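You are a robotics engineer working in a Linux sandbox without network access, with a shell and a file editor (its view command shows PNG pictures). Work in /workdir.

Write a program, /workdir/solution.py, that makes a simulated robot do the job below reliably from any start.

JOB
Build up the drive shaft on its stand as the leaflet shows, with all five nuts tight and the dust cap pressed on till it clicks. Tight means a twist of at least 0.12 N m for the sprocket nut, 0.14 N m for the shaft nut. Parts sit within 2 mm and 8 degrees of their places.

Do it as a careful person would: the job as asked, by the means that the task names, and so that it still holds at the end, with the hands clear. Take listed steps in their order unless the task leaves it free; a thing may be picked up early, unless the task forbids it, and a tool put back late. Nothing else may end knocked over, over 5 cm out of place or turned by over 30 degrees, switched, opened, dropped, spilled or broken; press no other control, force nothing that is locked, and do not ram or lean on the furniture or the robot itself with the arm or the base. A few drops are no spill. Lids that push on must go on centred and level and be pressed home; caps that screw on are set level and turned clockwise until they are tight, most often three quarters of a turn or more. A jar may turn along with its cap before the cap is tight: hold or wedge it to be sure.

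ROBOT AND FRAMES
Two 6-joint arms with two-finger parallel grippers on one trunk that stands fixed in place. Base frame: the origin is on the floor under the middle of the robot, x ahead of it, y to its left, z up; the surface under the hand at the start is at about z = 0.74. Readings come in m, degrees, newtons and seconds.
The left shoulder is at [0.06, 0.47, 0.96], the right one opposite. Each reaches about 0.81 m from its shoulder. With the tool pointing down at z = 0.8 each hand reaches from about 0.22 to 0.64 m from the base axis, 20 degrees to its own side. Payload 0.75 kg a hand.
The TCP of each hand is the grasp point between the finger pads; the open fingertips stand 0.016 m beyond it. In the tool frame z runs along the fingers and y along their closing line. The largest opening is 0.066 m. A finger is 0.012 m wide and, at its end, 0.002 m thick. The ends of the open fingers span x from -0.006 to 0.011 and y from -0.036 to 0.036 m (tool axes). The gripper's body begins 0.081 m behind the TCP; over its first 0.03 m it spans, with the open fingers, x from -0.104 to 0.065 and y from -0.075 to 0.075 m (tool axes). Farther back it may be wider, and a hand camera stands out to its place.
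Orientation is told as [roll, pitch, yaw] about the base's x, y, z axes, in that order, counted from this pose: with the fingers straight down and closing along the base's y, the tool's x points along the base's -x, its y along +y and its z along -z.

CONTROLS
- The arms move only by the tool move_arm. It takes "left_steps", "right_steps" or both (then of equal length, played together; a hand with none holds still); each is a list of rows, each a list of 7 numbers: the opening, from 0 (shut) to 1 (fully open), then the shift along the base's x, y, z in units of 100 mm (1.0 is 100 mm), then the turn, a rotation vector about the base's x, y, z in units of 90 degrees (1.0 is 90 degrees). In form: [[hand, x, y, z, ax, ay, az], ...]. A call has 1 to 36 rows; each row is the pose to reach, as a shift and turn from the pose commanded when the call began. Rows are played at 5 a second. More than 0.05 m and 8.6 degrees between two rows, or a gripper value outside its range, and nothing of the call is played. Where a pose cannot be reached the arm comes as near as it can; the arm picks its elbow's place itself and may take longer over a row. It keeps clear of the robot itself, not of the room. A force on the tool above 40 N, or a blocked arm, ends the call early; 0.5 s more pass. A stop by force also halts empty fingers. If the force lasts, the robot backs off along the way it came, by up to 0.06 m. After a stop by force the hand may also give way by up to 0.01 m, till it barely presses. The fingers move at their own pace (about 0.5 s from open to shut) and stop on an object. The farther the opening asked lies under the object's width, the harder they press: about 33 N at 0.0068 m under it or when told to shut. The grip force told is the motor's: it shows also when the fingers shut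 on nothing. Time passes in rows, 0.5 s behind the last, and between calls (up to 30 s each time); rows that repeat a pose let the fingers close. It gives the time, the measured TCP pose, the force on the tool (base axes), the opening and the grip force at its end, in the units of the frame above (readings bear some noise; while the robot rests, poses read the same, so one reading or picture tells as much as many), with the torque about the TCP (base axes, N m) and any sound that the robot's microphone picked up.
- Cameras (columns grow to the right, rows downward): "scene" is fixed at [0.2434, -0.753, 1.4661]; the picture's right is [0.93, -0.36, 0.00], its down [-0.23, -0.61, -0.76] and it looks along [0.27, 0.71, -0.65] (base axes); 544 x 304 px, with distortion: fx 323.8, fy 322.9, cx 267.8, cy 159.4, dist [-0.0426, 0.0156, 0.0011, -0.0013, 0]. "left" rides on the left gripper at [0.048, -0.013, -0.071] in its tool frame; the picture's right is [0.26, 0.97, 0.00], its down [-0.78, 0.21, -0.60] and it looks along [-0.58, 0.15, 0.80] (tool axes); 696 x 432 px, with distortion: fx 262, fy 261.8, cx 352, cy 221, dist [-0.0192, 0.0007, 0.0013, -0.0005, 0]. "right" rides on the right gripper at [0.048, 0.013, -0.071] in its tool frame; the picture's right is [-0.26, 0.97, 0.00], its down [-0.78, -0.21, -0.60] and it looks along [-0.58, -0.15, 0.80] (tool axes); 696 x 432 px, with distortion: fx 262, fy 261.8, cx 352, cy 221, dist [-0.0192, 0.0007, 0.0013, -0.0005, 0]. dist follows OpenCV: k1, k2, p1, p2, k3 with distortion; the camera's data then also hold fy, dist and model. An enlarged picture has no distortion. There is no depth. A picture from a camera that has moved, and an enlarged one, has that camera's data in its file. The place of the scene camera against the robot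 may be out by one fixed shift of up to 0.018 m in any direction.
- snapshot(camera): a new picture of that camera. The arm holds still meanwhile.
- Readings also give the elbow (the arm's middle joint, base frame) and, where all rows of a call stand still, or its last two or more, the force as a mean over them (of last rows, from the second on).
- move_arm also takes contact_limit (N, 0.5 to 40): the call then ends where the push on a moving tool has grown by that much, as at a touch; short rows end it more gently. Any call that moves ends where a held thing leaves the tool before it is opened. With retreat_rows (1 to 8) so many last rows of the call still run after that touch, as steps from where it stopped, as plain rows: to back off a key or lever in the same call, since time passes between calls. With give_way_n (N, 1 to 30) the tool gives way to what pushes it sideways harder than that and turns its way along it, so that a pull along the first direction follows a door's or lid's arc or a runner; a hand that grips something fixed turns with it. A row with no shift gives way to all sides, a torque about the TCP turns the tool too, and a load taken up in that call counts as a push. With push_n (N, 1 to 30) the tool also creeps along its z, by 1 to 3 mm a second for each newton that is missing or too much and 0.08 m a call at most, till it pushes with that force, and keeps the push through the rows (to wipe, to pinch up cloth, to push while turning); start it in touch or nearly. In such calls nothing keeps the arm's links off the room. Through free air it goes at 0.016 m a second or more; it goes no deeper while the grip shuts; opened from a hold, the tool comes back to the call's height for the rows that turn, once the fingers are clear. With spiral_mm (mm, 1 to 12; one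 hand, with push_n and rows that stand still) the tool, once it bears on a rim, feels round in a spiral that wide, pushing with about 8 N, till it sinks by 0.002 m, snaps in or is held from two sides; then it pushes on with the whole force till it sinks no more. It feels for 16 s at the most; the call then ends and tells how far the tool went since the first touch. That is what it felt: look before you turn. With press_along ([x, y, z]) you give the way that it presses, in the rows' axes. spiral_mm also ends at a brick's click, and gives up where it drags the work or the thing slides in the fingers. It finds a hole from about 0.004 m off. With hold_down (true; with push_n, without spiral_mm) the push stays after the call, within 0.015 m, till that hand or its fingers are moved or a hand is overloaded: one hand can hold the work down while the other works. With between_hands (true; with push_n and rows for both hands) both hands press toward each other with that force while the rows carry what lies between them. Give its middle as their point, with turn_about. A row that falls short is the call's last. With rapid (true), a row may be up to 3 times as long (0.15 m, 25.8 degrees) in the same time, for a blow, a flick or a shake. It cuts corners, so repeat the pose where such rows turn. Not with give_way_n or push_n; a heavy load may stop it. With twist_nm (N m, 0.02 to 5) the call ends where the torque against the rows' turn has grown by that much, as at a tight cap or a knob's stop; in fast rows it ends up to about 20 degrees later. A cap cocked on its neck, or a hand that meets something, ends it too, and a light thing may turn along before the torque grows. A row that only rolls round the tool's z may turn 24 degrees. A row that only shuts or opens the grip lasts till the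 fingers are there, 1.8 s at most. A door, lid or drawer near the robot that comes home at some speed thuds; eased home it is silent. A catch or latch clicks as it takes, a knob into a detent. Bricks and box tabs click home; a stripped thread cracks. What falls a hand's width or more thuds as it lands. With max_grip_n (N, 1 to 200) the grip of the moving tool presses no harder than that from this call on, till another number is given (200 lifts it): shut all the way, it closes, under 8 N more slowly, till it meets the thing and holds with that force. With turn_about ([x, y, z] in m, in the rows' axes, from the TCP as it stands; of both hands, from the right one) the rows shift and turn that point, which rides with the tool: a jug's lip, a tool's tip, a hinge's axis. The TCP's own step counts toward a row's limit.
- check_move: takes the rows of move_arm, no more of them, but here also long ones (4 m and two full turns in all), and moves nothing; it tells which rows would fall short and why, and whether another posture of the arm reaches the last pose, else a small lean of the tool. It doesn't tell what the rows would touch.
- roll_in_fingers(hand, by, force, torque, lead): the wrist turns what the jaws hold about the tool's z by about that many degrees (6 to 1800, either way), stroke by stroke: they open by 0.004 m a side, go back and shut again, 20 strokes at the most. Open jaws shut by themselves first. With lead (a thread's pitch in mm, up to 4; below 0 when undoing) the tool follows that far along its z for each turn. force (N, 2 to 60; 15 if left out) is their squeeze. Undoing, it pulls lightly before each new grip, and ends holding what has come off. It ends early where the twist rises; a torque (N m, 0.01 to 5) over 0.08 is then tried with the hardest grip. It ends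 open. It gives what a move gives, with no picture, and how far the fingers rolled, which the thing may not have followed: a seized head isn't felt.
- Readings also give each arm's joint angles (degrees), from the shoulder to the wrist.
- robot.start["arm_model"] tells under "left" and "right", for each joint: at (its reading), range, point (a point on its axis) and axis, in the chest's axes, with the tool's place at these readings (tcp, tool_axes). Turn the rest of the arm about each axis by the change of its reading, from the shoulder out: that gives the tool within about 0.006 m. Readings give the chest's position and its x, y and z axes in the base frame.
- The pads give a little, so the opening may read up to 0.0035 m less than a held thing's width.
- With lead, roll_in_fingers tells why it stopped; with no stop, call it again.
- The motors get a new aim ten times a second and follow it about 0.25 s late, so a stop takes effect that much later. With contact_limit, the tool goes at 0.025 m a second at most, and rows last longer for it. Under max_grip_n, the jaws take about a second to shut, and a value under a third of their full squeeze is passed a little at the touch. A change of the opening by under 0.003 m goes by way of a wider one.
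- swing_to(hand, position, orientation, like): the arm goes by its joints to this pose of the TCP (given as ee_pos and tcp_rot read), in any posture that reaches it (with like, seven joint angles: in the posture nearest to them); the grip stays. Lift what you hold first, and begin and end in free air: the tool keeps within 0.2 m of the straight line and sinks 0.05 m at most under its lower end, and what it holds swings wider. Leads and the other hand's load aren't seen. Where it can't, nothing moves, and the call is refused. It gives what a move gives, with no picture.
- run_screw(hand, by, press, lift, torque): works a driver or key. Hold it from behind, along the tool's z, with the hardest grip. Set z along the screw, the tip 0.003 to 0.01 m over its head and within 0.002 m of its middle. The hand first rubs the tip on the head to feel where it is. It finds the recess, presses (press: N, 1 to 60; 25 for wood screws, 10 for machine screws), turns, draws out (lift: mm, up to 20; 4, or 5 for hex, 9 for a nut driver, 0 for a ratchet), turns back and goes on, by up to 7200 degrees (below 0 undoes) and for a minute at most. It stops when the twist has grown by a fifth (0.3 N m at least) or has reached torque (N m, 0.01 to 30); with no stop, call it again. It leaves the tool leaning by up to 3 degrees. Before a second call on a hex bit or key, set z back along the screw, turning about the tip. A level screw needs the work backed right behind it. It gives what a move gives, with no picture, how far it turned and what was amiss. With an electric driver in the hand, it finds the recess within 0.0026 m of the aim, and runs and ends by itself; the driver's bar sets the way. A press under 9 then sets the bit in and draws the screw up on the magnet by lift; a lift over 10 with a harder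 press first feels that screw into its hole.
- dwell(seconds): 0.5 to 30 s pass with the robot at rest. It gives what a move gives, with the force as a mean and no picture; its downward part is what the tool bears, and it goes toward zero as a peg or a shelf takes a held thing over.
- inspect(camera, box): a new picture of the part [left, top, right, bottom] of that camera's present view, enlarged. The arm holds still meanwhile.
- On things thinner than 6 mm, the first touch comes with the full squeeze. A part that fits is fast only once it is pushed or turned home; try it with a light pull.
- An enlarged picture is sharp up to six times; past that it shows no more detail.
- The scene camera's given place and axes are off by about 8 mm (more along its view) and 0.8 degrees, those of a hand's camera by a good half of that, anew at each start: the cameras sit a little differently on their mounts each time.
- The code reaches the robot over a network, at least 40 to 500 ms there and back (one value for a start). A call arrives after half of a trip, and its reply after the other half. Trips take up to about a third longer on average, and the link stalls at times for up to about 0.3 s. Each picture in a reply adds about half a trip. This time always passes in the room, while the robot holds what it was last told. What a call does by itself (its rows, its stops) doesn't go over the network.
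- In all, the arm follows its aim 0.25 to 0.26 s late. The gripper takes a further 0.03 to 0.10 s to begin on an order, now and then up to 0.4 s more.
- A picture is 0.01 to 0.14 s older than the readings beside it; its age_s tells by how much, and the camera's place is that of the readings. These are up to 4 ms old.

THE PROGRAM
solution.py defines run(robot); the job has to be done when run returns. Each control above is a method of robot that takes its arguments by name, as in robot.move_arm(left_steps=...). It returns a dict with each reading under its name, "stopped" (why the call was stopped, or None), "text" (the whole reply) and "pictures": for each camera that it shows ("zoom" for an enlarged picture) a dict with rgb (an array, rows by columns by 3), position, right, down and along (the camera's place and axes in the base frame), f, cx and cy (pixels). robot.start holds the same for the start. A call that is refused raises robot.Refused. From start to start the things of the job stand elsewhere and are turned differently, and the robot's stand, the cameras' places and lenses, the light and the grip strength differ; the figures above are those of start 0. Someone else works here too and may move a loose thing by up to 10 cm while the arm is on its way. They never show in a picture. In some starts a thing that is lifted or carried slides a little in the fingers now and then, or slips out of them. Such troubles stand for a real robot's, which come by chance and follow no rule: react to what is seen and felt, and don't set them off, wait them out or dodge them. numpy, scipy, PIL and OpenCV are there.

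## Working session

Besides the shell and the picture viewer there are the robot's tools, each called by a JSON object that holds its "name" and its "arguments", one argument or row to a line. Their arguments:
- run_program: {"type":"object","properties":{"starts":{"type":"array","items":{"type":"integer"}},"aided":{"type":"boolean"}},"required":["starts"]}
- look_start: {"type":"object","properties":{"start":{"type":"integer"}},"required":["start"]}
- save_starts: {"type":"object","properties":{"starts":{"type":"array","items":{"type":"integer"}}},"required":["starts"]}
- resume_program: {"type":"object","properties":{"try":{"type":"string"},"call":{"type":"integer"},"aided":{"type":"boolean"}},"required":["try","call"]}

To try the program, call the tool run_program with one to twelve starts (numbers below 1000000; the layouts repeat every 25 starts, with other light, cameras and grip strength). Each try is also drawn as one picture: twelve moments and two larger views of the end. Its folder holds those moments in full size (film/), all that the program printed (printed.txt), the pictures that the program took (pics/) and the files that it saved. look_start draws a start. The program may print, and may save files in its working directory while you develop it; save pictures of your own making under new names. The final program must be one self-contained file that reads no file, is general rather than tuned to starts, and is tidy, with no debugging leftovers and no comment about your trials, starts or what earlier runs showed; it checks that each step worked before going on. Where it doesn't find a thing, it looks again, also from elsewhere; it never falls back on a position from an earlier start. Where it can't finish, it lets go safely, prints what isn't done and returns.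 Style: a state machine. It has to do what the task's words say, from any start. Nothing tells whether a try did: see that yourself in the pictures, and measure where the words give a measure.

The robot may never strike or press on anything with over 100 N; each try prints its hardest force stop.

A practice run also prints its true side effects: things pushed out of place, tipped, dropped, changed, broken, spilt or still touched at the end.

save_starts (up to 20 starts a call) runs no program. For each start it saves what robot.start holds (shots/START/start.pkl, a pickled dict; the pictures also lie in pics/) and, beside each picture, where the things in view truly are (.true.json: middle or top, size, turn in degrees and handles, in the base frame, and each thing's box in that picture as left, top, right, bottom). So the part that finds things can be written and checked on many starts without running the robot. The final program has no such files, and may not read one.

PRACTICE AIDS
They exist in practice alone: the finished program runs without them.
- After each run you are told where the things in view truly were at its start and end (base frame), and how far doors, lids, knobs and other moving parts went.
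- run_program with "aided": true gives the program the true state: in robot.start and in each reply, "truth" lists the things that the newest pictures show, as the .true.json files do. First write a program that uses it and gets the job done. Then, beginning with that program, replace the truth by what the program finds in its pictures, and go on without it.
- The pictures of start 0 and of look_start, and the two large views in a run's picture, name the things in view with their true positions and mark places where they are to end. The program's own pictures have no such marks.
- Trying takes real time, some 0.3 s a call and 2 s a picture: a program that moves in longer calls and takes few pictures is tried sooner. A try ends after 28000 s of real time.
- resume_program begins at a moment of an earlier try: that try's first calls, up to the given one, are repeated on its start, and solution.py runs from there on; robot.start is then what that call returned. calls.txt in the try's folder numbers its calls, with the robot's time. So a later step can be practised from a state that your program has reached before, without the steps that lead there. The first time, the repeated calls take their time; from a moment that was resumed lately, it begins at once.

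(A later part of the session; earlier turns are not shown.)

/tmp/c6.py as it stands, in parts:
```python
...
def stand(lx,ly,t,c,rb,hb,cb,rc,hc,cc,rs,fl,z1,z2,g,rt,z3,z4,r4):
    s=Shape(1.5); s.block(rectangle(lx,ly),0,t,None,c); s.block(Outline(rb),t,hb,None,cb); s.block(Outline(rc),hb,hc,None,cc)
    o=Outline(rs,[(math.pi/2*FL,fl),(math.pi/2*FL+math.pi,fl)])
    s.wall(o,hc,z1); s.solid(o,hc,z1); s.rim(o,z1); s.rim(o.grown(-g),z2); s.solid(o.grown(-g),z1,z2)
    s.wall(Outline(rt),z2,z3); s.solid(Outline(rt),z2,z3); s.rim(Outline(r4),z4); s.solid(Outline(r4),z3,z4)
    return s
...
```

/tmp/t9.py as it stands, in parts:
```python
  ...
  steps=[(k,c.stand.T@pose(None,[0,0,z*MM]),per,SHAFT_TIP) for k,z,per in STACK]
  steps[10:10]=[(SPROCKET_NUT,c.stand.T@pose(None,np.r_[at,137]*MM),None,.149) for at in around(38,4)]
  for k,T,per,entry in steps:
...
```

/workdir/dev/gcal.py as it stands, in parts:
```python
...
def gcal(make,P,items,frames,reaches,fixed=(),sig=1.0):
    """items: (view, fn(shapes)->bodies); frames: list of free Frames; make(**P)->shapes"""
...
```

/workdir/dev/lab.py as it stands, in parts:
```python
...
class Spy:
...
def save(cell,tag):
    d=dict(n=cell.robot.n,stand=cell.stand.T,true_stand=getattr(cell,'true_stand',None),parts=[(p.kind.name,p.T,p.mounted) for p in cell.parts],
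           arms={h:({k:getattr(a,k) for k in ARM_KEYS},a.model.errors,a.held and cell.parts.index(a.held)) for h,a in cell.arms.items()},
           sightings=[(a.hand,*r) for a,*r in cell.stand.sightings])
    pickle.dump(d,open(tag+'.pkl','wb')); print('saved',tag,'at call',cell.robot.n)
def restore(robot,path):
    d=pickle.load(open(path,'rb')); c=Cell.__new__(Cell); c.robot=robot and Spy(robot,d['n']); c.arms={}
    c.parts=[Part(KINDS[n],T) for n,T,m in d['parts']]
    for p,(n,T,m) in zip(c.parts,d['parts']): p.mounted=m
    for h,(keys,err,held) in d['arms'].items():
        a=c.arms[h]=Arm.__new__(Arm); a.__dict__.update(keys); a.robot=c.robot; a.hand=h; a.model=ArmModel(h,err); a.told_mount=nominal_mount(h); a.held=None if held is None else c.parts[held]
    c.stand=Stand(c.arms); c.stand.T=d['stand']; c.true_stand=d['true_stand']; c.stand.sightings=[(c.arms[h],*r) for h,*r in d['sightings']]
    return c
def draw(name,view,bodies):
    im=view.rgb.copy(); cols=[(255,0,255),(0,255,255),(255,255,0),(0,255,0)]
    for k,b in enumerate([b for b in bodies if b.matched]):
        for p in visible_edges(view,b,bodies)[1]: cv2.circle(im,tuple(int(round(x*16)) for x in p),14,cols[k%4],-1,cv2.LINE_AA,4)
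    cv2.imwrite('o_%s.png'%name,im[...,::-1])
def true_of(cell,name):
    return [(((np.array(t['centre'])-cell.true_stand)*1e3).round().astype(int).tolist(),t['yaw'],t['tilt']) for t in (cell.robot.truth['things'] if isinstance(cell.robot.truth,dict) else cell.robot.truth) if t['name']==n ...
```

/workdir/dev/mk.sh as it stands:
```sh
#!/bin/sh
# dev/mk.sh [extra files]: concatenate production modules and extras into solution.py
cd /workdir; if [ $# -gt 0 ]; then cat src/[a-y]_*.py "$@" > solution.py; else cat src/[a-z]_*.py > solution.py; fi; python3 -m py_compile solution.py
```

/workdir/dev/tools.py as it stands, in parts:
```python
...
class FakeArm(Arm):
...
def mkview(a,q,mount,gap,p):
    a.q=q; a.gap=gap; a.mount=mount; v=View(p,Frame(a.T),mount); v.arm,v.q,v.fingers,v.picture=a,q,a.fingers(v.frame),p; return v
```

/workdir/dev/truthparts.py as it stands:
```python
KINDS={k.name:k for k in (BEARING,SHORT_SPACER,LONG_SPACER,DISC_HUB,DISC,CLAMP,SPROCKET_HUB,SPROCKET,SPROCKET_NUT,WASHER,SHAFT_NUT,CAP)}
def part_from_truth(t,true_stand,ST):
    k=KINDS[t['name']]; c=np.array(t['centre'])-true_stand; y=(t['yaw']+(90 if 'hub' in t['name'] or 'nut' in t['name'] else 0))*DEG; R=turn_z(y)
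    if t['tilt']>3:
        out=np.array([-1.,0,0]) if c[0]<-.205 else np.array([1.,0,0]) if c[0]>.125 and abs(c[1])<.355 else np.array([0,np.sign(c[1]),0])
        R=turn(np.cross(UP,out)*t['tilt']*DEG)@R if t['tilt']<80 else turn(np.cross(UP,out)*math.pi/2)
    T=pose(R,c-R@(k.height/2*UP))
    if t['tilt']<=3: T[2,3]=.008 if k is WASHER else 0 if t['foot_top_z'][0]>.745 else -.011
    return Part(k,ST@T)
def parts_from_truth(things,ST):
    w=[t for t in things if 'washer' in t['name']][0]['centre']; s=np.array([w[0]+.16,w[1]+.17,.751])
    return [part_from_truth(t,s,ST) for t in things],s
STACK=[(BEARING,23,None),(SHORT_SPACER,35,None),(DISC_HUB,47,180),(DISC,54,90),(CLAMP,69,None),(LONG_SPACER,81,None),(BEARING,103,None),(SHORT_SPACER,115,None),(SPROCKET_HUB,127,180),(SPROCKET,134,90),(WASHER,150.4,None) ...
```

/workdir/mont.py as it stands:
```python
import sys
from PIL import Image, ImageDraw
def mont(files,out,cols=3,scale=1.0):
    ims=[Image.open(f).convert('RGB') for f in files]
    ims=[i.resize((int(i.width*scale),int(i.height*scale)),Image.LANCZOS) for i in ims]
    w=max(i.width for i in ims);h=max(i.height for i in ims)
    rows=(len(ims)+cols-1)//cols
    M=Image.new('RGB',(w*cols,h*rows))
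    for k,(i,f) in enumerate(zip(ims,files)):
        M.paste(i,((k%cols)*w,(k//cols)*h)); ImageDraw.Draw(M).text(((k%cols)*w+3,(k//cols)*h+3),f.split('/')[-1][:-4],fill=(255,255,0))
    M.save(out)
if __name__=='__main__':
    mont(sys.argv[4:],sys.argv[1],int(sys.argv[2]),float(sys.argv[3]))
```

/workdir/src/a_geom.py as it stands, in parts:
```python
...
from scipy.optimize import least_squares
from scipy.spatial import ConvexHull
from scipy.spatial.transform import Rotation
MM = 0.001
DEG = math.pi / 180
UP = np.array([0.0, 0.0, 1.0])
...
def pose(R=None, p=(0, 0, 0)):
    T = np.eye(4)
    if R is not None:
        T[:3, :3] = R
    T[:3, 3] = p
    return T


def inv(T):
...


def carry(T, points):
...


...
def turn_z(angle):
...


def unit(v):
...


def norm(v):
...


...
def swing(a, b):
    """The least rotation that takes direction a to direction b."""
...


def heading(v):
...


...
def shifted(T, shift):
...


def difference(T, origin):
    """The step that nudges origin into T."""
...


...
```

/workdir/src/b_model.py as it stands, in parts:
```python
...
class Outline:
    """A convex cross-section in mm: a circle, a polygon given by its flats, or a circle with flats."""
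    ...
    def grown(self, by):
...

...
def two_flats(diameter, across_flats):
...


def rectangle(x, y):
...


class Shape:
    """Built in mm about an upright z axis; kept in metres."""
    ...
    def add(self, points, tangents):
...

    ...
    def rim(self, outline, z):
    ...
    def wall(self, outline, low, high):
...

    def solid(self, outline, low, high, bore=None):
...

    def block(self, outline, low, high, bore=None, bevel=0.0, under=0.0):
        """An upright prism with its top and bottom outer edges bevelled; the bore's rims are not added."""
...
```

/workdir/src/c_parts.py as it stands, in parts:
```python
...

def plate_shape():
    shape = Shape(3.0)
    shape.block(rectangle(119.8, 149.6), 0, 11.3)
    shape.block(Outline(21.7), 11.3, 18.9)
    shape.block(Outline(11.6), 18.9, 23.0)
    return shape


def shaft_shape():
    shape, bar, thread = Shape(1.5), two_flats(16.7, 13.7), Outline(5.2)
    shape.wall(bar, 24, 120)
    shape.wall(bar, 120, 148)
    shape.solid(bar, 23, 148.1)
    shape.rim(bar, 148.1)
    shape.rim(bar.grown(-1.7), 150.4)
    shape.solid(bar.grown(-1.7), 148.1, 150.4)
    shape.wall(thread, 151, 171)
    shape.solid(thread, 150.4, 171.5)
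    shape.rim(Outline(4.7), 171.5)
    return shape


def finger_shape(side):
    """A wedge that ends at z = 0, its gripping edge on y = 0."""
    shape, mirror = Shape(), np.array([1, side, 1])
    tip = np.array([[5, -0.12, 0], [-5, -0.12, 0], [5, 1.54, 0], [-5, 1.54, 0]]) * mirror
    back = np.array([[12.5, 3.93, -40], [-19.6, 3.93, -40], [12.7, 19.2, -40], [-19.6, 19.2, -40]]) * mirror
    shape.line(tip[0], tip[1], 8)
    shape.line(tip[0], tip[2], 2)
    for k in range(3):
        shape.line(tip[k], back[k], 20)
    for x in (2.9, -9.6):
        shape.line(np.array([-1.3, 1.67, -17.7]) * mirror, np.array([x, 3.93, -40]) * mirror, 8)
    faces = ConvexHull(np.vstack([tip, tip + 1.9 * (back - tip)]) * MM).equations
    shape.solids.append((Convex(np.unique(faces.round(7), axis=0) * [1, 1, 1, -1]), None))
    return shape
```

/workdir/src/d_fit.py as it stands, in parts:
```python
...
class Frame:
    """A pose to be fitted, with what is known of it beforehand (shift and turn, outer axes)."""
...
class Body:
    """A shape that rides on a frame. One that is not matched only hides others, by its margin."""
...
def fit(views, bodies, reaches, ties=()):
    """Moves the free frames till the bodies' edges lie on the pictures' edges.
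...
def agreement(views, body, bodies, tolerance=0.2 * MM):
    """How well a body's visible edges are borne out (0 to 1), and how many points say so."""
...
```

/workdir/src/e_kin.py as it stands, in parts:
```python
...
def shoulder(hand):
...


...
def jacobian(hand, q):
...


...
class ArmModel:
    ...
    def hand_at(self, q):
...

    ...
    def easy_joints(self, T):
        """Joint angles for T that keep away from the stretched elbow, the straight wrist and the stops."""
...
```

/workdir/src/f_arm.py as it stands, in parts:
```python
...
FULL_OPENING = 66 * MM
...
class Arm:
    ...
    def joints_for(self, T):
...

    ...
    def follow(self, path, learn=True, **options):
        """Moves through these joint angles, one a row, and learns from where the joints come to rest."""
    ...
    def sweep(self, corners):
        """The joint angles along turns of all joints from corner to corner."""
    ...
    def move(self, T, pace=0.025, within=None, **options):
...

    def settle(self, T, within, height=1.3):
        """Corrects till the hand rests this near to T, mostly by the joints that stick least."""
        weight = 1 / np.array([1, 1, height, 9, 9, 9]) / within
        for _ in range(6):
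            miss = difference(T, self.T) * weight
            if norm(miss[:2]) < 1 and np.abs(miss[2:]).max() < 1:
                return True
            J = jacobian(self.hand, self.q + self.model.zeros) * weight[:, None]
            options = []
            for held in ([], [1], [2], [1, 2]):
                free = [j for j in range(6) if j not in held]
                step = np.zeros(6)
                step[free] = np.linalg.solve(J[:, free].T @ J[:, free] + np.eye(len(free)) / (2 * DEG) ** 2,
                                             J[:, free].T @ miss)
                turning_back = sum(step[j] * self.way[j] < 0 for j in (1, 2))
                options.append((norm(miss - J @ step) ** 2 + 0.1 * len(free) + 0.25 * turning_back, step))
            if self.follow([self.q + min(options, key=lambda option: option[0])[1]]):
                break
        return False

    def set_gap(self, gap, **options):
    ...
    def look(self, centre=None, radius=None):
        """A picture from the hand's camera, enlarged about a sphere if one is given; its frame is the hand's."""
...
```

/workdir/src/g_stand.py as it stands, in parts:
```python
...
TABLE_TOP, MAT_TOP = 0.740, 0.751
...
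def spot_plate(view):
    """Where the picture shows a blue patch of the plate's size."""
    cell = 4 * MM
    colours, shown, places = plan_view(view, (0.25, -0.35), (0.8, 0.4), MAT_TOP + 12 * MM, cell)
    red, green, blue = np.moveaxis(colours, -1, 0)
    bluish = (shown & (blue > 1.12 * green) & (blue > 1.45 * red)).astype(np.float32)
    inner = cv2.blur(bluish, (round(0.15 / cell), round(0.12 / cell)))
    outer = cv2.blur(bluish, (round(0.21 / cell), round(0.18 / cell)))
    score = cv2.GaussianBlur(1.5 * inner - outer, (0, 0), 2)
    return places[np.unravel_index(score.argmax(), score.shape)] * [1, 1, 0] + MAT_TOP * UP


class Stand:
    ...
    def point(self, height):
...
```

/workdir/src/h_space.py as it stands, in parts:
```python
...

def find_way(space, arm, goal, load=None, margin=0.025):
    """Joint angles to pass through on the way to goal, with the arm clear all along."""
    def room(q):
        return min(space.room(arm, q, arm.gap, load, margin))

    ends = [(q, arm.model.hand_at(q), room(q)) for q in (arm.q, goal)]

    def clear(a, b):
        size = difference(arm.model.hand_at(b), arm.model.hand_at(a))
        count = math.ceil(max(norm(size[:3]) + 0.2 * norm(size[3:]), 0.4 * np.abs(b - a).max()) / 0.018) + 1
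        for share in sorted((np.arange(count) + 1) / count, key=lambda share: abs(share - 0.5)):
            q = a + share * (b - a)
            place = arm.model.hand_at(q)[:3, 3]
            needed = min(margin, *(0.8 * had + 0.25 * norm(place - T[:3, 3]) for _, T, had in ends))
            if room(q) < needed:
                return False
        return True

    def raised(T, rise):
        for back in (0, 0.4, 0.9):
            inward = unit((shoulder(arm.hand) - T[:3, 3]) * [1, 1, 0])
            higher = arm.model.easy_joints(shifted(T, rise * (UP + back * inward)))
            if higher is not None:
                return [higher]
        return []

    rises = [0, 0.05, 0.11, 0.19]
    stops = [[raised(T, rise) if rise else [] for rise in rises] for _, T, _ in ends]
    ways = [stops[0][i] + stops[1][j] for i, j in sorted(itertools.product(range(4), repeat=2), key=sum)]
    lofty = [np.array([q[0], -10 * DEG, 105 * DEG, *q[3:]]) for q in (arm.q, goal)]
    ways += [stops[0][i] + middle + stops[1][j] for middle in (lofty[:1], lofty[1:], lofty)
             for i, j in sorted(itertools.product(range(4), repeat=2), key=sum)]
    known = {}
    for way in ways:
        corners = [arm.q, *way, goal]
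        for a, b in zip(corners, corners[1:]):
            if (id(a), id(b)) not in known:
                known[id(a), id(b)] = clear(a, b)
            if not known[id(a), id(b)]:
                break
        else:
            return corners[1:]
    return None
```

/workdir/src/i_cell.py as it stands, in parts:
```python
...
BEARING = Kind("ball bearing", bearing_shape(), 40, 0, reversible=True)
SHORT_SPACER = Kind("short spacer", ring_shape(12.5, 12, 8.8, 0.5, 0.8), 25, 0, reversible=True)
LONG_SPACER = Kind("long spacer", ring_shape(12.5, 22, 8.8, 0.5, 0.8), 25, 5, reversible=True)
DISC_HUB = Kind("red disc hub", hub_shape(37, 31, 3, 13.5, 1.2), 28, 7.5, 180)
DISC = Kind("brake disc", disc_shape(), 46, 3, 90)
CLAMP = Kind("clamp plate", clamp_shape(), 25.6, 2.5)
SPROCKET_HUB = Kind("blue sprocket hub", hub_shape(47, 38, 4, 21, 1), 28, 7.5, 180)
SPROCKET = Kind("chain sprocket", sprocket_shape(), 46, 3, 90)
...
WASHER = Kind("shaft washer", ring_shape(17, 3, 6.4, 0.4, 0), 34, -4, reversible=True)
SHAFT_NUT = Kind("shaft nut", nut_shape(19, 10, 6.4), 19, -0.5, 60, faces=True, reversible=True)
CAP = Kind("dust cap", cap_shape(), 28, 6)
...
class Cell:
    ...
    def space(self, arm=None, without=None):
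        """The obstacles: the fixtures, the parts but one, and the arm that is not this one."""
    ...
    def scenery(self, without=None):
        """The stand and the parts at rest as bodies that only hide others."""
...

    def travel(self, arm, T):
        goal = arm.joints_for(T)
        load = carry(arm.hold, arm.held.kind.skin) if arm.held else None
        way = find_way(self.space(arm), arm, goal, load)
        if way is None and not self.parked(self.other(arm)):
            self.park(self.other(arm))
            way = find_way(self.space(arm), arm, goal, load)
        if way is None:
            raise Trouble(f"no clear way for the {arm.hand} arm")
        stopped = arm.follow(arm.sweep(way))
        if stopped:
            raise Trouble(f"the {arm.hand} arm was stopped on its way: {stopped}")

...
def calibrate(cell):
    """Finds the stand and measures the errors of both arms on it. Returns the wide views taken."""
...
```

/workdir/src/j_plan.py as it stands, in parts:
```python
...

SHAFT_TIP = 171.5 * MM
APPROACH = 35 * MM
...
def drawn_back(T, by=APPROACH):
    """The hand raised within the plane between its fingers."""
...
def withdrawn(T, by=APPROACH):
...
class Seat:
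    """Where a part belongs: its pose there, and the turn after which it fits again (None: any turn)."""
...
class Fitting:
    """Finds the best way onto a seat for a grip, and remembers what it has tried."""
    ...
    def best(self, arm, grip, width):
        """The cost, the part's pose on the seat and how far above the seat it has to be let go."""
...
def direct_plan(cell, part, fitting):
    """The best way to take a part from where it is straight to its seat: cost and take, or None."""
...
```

```bash
cd /workdir && cat > src/k_hands.py <<'E'


# ----------------------------------------------------------------------------
# Taking, holding and letting go
# ----------------------------------------------------------------------------

def fit_part(cell, part, views, shift, tilt, spin=None):
    """Fits a part at rest to these views; returns its pose and how well the pictures bear it out."""
    kind = part.kind
    middle = pose(None, kind.height / 2 * UP)
    frame = Frame(part.T @ middle, shift, tilt, spin)
    body = Body(kind.shape, frame, inv(middle))
    bodies = [body, *cell.scenery(without=part), *(finger for view in views[-1:] for finger in view.fingers)]
    fit(views, bodies, np.geomspace(max(2 * shift, 1.5 * MM), 0.6 * MM, 6))
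    return unspun(kind, body.T, part.T), agreement(views, body, bodies)[0]


def unspun(kind, T, like):
    """A round part's pose with as little turn about its own axis as can be, against like."""
    return T if kind.period else pose(swing(like[:3, 2], T[:3, 2]) @ like[:3, :3], T[:3, 3])


def measure_hold(cell, arm, shift=1.5 * MM, tilt=4 * DEG):
    """Looks how the held part sits in the fingers; returns how well the picture bears it out."""
    kind = arm.held.kind
    middle = pose(None, kind.height / 2 * UP)
    view = arm.look(carry(arm.T @ arm.hold, middle[:3, 3]), kind.radius + 8 * MM)
    frame = Frame(arm.T @ arm.hold @ middle, shift, tilt)
    body = Body(kind.shape, frame, inv(middle))
    bodies = [body, *view.fingers]
    fit([view], bodies, np.geomspace(2 * shift, 0.5 * MM, 6))
    arm.hold = unspun(kind, inv(arm.T) @ body.T, arm.hold)
    if 'draw' in globals(): draw('hold%d' % arm.robot.n, view, bodies)
    return agreement([view], body, bodies)[0]


def pick(cell, part, take):
    arm, kind = take.arm, part.kind
    part.T = take.T
    cell.travel(arm, drawn_back(part.T @ take.grip), take.gaps[0])
    view = arm.look(part.centre, kind.radius + 12 * MM)
    T, score = fit_part(cell, part, [view], 2.5 * MM, 5 * DEG)
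    print(' seen', difference(T, part.T) * U, round(score, 2))
    part.T = T
    draw('pre%d' % arm.robot.n, view, [Body(kind.shape, Frame(T)), *view.fingers])
    goal = part.T @ take.grip
    arm.move(drawn_back(goal, 4 * MM), 0.012); print('  ', difference(drawn_back(goal, 4 * MM), arm.T) * U)
    arm.move(goal); print('  ', difference(goal, arm.T) * U)
    n = arm.robot.n
    arm.settle(goal, 0.9 * MM); print('  ', difference(goal, arm.T) * U, arm.robot.n - n)
    arm.set_gap(take.width - 9 * MM)
    print(' gap', arm.gap, arm.squeeze, difference(goal, arm.T) * U)
    arm.held, arm.hold = part, inv(take.grip)
    arm.move(drawn_back(goal), 0.012)
    score = measure_hold(cell, arm)
    print(' hold', difference(inv(arm.hold), take.grip) * U, round(score, 2), arm.gap)
E
python3 - <<'E'
p='/workdir/src/i_cell.py'; s=open(p).read()
s=s.replace('''    def travel(self, arm, T):
        goal = arm.joints_for(T)
''','''    def travel(self, arm, T, gap=None):
        goal = arm.joints_for(T)
''').replace('''        stopped = arm.follow(arm.sweep(way))
        if stopped:''','''        if gap is not None:
            arm.opening = min(gap / FULL_OPENING, 1.0)
        stopped = arm.follow(arm.sweep(way))
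        if stopped:''')
open(p,'w').write(s)
E
cat > dev/x7.py <<'E'
def mount(cell,arm,part,F,width):
    grip=inv(arm.hold); cost,T,short=F.best(arm,grip,width); goal=T@grip; rise=F.seat.entry-T[2,3]
    print(' mount',round(cost,2),short,(arm.joints_for(goal)/DEG).round())
    cell.travel(arm,shifted(goal,(rise+.03)*UP)); top=shifted(goal,(rise+.004)*UP); arm.move(top,.012,within=.001); print('  top',difference(top,arm.T)*U,arm.force)
    old=arm.hold; sc=measure_hold(cell,arm); print(' hold',difference(inv(arm.hold),inv(old))*U,round(sc,2))
    v=arm.look(cell.stand.point(.15),.06); draw('top%d'%arm.robot.n,v,cell.stand.bodies()+[Body(part.kind.shape,v.frame,arm.hold)]+v.fingers)
    goal=T@inv(arm.hold)
    for h in (rise-.014,rise-.032,rise-.06,(rise-.06+short)/2,short):
        if h<short: continue
        g=shifted(goal,h*UP); arm.move(g,.006); print('  down',round(h*1e3),difference(g,arm.T)*U,arm.force)
    old=arm.hold; sc=measure_hold(cell,arm); print(' hold',difference(inv(arm.hold),inv(old))*U,round(sc,2),true_of(cell,part.kind.name))
    arm.set_gap(width+.007); arm.held=None; part.T=T; part.mounted=True; print('  open',difference(g,arm.T)*U)
    arm.move(withdrawn(g),.012); v=arm.look(part.centre,part.kind.radius+.015); T2,sc=fit_part(cell,part,[v],.001,2*DEG); print(' rests',difference(T2,T)*U,round(sc,2),true_of(cell,part.kind.name))
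    draw('rest%d'%arm.robot.n,v,[Body(part.kind.shape,Frame(T2))]+v.fingers+cell.scenery(part))
def run(robot):
    cell=restore(robot,'/workdir/runs/016_start1/cal.pkl')
    for k,z,per in STACK[:3]:
        seat=Seat(cell.stand.T@pose(None,[0,0,z*MM]),per,MAT_TOP+SHAFT_TIP); P=[p for p in cell.parts if p.kind is k and not p.mounted]; p=max(P,key=lambda p:p.T[2,2])
        F=Fitting(cell,p,seat); c,take=direct_plan(cell,p,F); print(k.name,round(c,2),take.arm.hand,round(take.lean/DEG))
        pick(cell,p,take); mount(cell,take.arm,p,F,take.width); save(cell,'s%d'%z)
E
dev/mk.sh dev/truthparts.py dev/lab.py dev/x7.py
```

```text
(no output)
```

{"name": "resume_program", "arguments": {
  "try": "016_start1",
  "call": 34,
  "aided": true
}}

```text
start 1: the program crashed; ended at 118 s after 27 calls; force stops 0; side effects: none; picture: runs/017_start1/film.png
truly, at the start (base frame, m): ball bearing middle [0.644, 0.163, 0.752], turned 20.0 degrees; short spacer middle [0.638, 0.247, 0.752], turned -53.0 degrees; red disc hub middle [0.545, 0.261, 0.762], turned -66.0 degrees; brake disc middle [0.584, 0.44, 0.758], turned 42.0 degrees; clamp plate middle [0.282, 0.149, 0.754], turned -166.0 degrees; long spacer middle [0.319, 0.237, 0.762], turned 161.0 degrees; ball bearing middle [0.338, 0.345, 0.757], turned -149.0 degrees; short spacer middle [0.446, 0.25, 0.757], turned 123.0 degrees; blue sprocket hub middle [0.607, -0.052, 0.762], turned 102.0 degrees; chain sprocket middle [0.591, -0.239, 0.758], turned 54.0 degrees; shaft washer middle [0.34, -0.059, 0.76], turned -99.0 degrees; sprocket nut middle [0.641, 0.06, 0.752], turned 99.0 degrees; sprocket nut middle [0.379, 0.11, 0.763], turned -96.0 degrees; sprocket nut middle [0.447, -0.129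, 0.763], turned -73.0 degrees; sprocket nut middle [0.389, 0.012, 0.763], turned 102.0 degrees; shaft nut middle [0.283, -0.149, 0.751], turned 35.0 degrees
truly, at the end (base frame, m): ball bearing middle [0.644, 0.163, 0.752], turned 20.0 degrees; short spacer middle [0.638, 0.247, 0.752], turned -52.0 degrees; red disc hub middle [0.545, 0.261, 0.762], turned -66.0 degrees; brake disc middle [0.584, 0.44, 0.758], turned 42.0 degrees; clamp plate middle [0.282, 0.149, 0.754], turned -166.0 degrees; long spacer middle [0.319, 0.237, 0.762], turned 161.0 degrees; ball bearing middle [0.5, 0.111, 0.785], turned -171.0 degrees; short spacer middle [0.446, 0.25, 0.757], turned 123.0 degrees; blue sprocket hub middle [0.607, -0.052, 0.762], turned 102.0 degrees; chain sprocket middle [0.591, -0.239, 0.758], turned 54.0 degrees; shaft washer middle [0.34, -0.059, 0.76], turned -99.0 degrees; sprocket nut middle [0.641, 0.06, 0.752], turned 99.0 degrees; sprocket nut middle [0.379, 0.11, 0.763], turned -96.0 degrees; sprocket nut middle [0.447, -0.129, 0.763], turned -73.0 degrees; sprocket nut middle [0.389, 0.012, 0.763], turned 102.0 degrees; shaft nut middle [0.283, -0.149, 0.751], turned 35.0 degrees
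ball bearing 2.37 left 45
 seen [-1.85 -0.01 -3.64  0.13  0.01  0.  ] 0.62
   [-0.58  0.05  0.91 -0.09  0.03  0.13]
   [-0.76  2.64 -0.22  0.29  0.32  0.11]
   [ 0.82  0.09  0.14 -0.11 -0.07  0.14] 5
 gap 0.0385 22.5 [ 0.03  0.59 -0.15  0.06  0.17  0.12]
 hold [ 1.13  0.31 -0.16 -0.23 -0.01  0.  ] 0.67 0.0385
 mount 0.88 0.003 [ -55.   49.   76.   58.   56. -103.]
  top [ 0.57 -0.09  0.88  0.04  0.1  -0.2 ] [-1.   0.9 -0.4]
 hold [ 0.07  0.03  0.06  0.04 -0.   -0.  ] 0.69
  down 134 [-0.5  -0.21 -0.21 -0.08 -0.1   0.14] [-0.7 -1.2  2.1]
  down 116 [-0.5  -0.92 -1.27  0.02  0.24 -0.19] [-0.6  1.1  1.3]
  down 88 [-0.11 -0.88 -0.75 -0.28  0.2  -0.17] [-1.4  2.2  2.9]
  down 46 [-0.09 -0.74  1.19  0.21 -0.02 -0.25] [-1.2  1.2  2.9]
  down 3 [-0.18 -0.74 -0.16  0.1  -0.07 -0.24] [-4.4  3.9  4.5]
 hold [-0.32 -0.    0.35 -0.58  6.81  0.  ] 0.45 [([144, 52, 1], 20.0, 20), ([0, 0, 36], -171.0, 5)]
  open [-0.35  2.73 -0.79  0.35  0.4   0.41]
 rests [-1.37  1.07  0.93  0.07 -0.06 -0.  ] 0.65 [([144, 52, 1], 20.0, 20), ([0, 0, 34], -171.0, 0)]
saved s23 at call 61
short spacer 0.91 left 35
Traceback (most recent call last):
  File "solution.py", line 1658, in run
    pick(cell,p,take); mount(cell,take.arm,p,F,take.width); save(cell,'s%d'%z)
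    ~~~~^^^^^^^^^^^^^
  File "solution.py", line 1573, in pick
    cell.travel(arm, drawn_back(part.T @ take.grip), take.gaps[0])
    ~~~~~~~~~~~^^^^^^^^^^^^^^^^^^^^^^^^^^^^^^^^^^^^^^^^^^^^^^^^^^^
  File "solution.py", line 1272, in travel
    raise Trouble(f"no clear way for the {arm.hand} arm")
<run_path>.Trouble: no clear way for the left arm
```

```bash
cd /workdir && cat > /tmp/t6.py <<'E'
exec(open('/workdir/dev/gcal.py').read())
def make(x0,x1,y0,y1,m0,m1,n0,n1,zb,zt,zm):
    s=Shape(3.0); B=Outline(flats=[(0,x1),(math.pi/2,y1),(math.pi,-x0),(1.5*math.pi,-y0)]); s.block(B,zt,zb)
    M=Outline(flats=[(0,m1),(math.pi/2,n1),(math.pi,-m0),(1.5*math.pi,-n0)]); s.rim(M,zm); return s
P=dict(x0=-210,x1=130,y0=-360,y1=360,m0=-200,m1=120,n0=-350,n1=350,zb=-6,zt=-16,zm=-5)
for s in (0,1,4):
  log,err,ST=pickle.load(open(f'runs/015_start{s}/log.pkl','rb')); arms={h:FakeArm(h,e) for h,e in err.items()}; items=[]
  for l in log:
    if l[5] not in('gauge','wide'): continue
    v=mkview(arms[l[0]],*l[1:5]); f=Frame(ST)
    items.append((v,lambda S,f=f,v=v:[Body(S,f)]+v.fingers))
  gcal(make,P,items,[],np.array([3,2,1.5])*MM,sig=3)
E
python3 /tmp/t6.py; ls runs/017_start1; python3 mont.py /tmp/m.png 3 0.8 runs/017_start1/o_*.png
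```

```text
{'x0': (-209.58, 0.14), 'x1': (129.41, 0.35), 'y0': (-359.7, 0.26), 'y1': (360.03, 0.25), 'm0': (-200.01, 0.13), 'm1': (119.88, 0.27), 'n0': (-350.06, 0.26), 'n1': (350.54, 0.26), 'zb': (-6.57, 0.2), 'zt': (-10.19, 1.75), 'zm': (-4.52, 0.17)}
{'x0': (-209.28, 0.12), 'x1': (130.29, 0.34), 'y0': (-360.77, 0.3), 'y1': (360.37, 0.35), 'm0': (-200.07, 0.14), 'm1': (120.39, 0.28), 'n0': (-350.53, 0.26), 'n1': (350.81, 0.29), 'zb': (-7.55, 0.2), 'zt': (-14.32, 1.25), 'zm': (-4.96, 0.18)}
{'x0': (-210.09, 0.11), 'x1': (130.41, 0.32), 'y0': (-360.65, 0.35), 'y1': (360.42, 0.25), 'm0': (-200.51, 0.13), 'm1': (120.4, 0.27), 'n0': (-350.67, 0.3), 'n1': (351.48, 0.26), 'zb': (-7.36, 0.2), 'zt': (-10.59, 1.68), 'zm': (-4.96, 0.17)}
calls.txt
film
film.png
o_hold46.png
o_hold51.png
o_hold58.png
o_pre36.png
o_rest61.png
o_top52.png
pics
printed.txt
s23.pkl
solution.py
```

View /tmp/m.png

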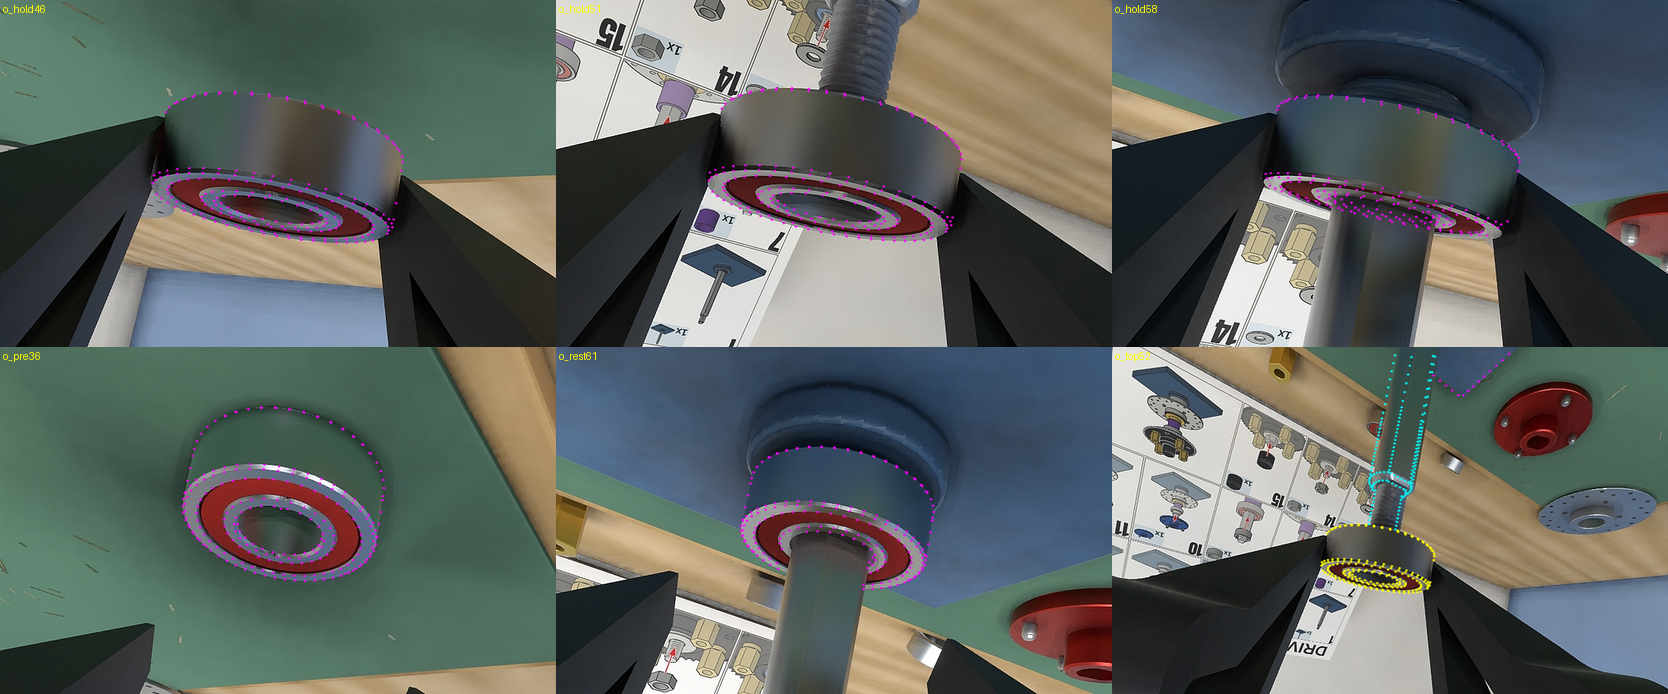

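```bash
cd /workdir && python3 - <<'E'
p='src/c_parts.py'; s=open(p).read()
a=s.index('def plate_shape'); b=s.index('def finger_shape')
s=s[:a]+'''def plate_shape():
    shape = Shape(3.0)
    shape.block(rectangle(119.8, 149.6), 4.7, 16.0)
    shape.block(Outline(21.7), 16.0, 23.6)
    shape.block(Outline(11.6), 23.6, 27.8)
    return shape


def shaft_shape():
    shape, bar, thread = Shape(1.5), two_flats(16.7, 13.7), Outline(5.2)
    shape.wall(bar, 29, 125)
    shape.wall(bar, 125, 152.5)
    shape.solid(bar, 27.8, 152.8)
    shape.rim(bar, 152.8)
    shape.rim(bar.grown(-1.7), 155.1)
    shape.solid(bar.grown(-1.7), 152.8, 155.1)
    shape.wall(thread, 156, 175.5)
    shape.solid(thread, 155.1, 176.2)
    shape.rim(Outline(4.7), 176.2)
    return shape


'''+s[b:]
open(p,'w').write(s)
p='src/j_plan.py'; s=open(p).read(); s=s.replace("SHAFT_TIP = 171.5","SHAFT_TIP = 176.2"); open(p,'w').write(s)
p='src/g_stand.py'; s=open(p).read(); s=s.replace("MAT_TOP + 12 * MM, cell","MAT_TOP + 16 * MM, cell"); open(p,'w').write(s)
p='dev/truthparts.py'; s=open(p).read(); s=s[:s.index('STACK=')]+"STACK=[(BEARING,28,None),(SHORT_SPACER,40,None),(DISC_HUB,52,180),(DISC,59,90),(CLAMP,74,None),(LONG_SPACER,86,None),(BEARING,108,None),(SHORT_SPACER,120,None),(SPROCKET_HUB,132,180),(SPROCKET,139,90),(WASHER,155.1,None),(SHAFT_NUT,158.1,None),(CAP,157,None)]\n"; open(p,'w').write(s)
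p='src/h_space.py'; s=open(p).read()
a=s.index('def find_way')
s=s[:a]+'''def find_way(space, arm, goal, load=None, margin=0.025):
    """Joint angles to pass through on the way to goal, with the arm clear all along; None if none are found."""
    def room(q):
        return min(space.room(arm, q, arm.gap, load, margin))

    ends = [(arm.model.hand_at(q), room(q)) for q in (arm.q, goal)]

    def clear(a, b):
        size = difference(arm.model.hand_at(b), arm.model.hand_at(a))
        count = math.ceil(max(norm(size[:3]) + 0.2 * norm(size[3:]), 0.4 * np.abs(b - a).max()) / 0.018) + 1
        for share in sorted((np.arange(count) + 1) / count, key=lambda share: abs(share - 0.5)):
            q = a + share * (b - a)
            place = arm.model.hand_at(q)[:3, 3]
            if room(q) < min(margin, *(min(0.7 * had, had - 1e-3) + 0.15 * norm(place - T[:3, 3]) for T, had in ends)):
                return False
        return True

    def exits(T):
        inward = unit((shoulder(arm.hand) - T[:3, 3]) * [1, 1, 0])
        ways = [UP, unit(UP + inward), -T[:3, 2], unit(0.3 * UP - T[:3, 2] * [1, 1, 0])]
        return [arm.model.easy_joints(shifted(T, length * way)) for length in (0.06, 0.13, 0.21) for way in ways]

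    lofty = [np.array([q[0], lift * DEG, 105 * DEG, *q[3:]]) for q in (arm.q, goal) for lift in (-15, 10)]
    stops = [arm.q, goal] + [q for q in exits(ends[0][0]) + exits(ends[1][0]) + lofty if q is not None]
    lengths = np.abs((np.array(stops)[:, None] - stops) * [1.5, 1.5, 1.2, 0.6, 0.6, 0.5]).max(2) + 0.12
    checked = set()
    while True:
        before = dijkstra(lengths, indices=1, return_predecessors=True)[1]
        if before[0] < 0:
            return None
        way = [0]
        while way[-1] != 1:
            way.append(before[way[-1]])
        for a, b in zip(way, way[1:]):
            if (a, b) not in checked and not clear(stops[a], stops[b]):
                lengths[a, b] = lengths[b, a] = np.inf
                break
            checked.add((a, b))
        else:
            return [stops[k] for k in way[1:]]
'''
open(p,'w').write(s)
p='src/a_geom.py'; s=open(p).read(); s=s.replace("from scipy.spatial import ConvexHull","from scipy.sparse.csgraph import dijkstra\nfrom scipy.spatial import ConvexHull"); open(p,'w').write(s)
E
sed -i 's/np.r_\[at,137\]\*MM),None,.149/np.r_[at,142]*MM),None,.154/' dev/t9.py
cat > /tmp/t10.py <<'E'
exec(open('/workdir/dev/tools.py').read()); exec(open('/workdir/dev/truthparts.py').read()); exec(open('/workdir/dev/lab.py').read())
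cell=restore(None,'runs/017_start1/s23.pkl'); k,z,per=STACK[1]
seat=Seat(cell.stand.T@pose(None,[0,0,z*MM]),per,MAT_TOP+SHAFT_TIP); P=[p for p in cell.parts if p.kind is k and not p.mounted]; p=max(P,key=lambda p:p.T[2,2])
F=Fitting(cell,p,seat); c,take=direct_plan(cell,p,F); a=take.arm; t=time.time()
w=find_way(cell.space(a),a,a.joints_for(drawn_back(take.T@take.grip))); print(time.time()-t,[a.model.hand_at(q)[:3,3] for q in [a.q]+w])
E
python3 /tmp/t10.py
```

```text
0.021478652954101562 [array([0.49, 0.1 , 0.81]), array([0.45, 0.13, 0.85]), array([0.45, 0.25, 0.79])]
```

```bash
cd /workdir && python3 - <<'E'
p='src/f_arm.py'; s=open(p).read()
s=s.replace('''    def settle(self, T, within, height=1.3):
        """Corrects till the hand rests this near to T, mostly by the joints that stick least."""
        weight = 1 / np.array([1, 1, height, 9, 9, 9]) / within
        for _ in range(6):
            miss = difference(T, self.T) * weight
            if norm(miss[:2]) < 1 and np.abs(miss[2:]).max() < 1:
                return True
            J = jacobian(self.hand, self.q + self.model.zeros) * weight[:, None]
''','''    def settle(self, T, within):
        """Corrects till the hand rests near T, mostly by the joints that stick least.

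        within gives the leeway in mm: across the fingers, along their closing line and in height.
        """
        level = turn_z(math.pi / 2 - heading(T[:, 1]))
        weight = np.kron(np.eye(2), level) / np.r_[np.array(within) * MM, [0.6 * DEG] * 3][:, None]
        for _ in range(6):
            miss = weight @ difference(T, self.T)
            if np.abs(miss).max() < 1:
                return True
            J = weight @ jacobian(self.hand, self.q + self.model.zeros)
''')
open(p,'w').write(s)
p='src/k_hands.py'; s=open(p).read()
a=s.index("    arm.move(drawn_back(goal, 4 * MM)"); b=s.index("    print(' gap'")
s=s[:a]+'''    arm.move(drawn_back(goal, 1 * MM), 0.012); e = difference(goal, arm.T) * U
    n = arm.robot.n
    arm.settle(goal, (1.2, 2.5, 1.2)); print('  ', e[:3], (difference(goal, arm.T) * U)[:3], arm.robot.n - n)
    arm.set_gap(take.width - 12 * MM)
'''+s[b:]
open(p,'w').write(s)
p='dev/x7.py'; s=open(p).read()
s=s.replace("within=.001","within=(1.2,1.2,2.5)").replace("print('  down',round(h*1e3),difference(g,arm.T)*U,arm.force)","print('  down',round(h*1e3),(difference(g,arm.T)*U)[:3],arm.force)")
a=s.index("def run")
s=s[:a]+'''def run(robot):
    t0=time.time(); robot=Spy(robot); cell=Cell(robot); things=robot.truth
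    calibrate(cell); cell.parts,cell.true_stand=parts_from_truth(things,cell.stand.T); save(cell,'cal')
    for k,z,per in STACK[:10]:
        seat=Seat(cell.stand.T@pose(None,[0,0,z*MM]),per,MAT_TOP+SHAFT_TIP); P=[p for p in cell.parts if p.kind is k and not p.mounted]; p=max(P,key=lambda p:p.T[2,2])
        F=Fitting(cell,p,seat); c,take=direct_plan(cell,p,F); print(k.name,round(c,2),take.arm.hand,round(take.lean/DEG),round(time.time()-t0))
        pick(cell,p,take); mount(cell,take.arm,p,F,take.width); save(cell,'s%d'%z)
        if z==74: break
'''
open(p,'w').write(s)
E
dev/mk.sh dev/truthparts.py dev/lab.py dev/x7.py
```

```text
(no output)
```

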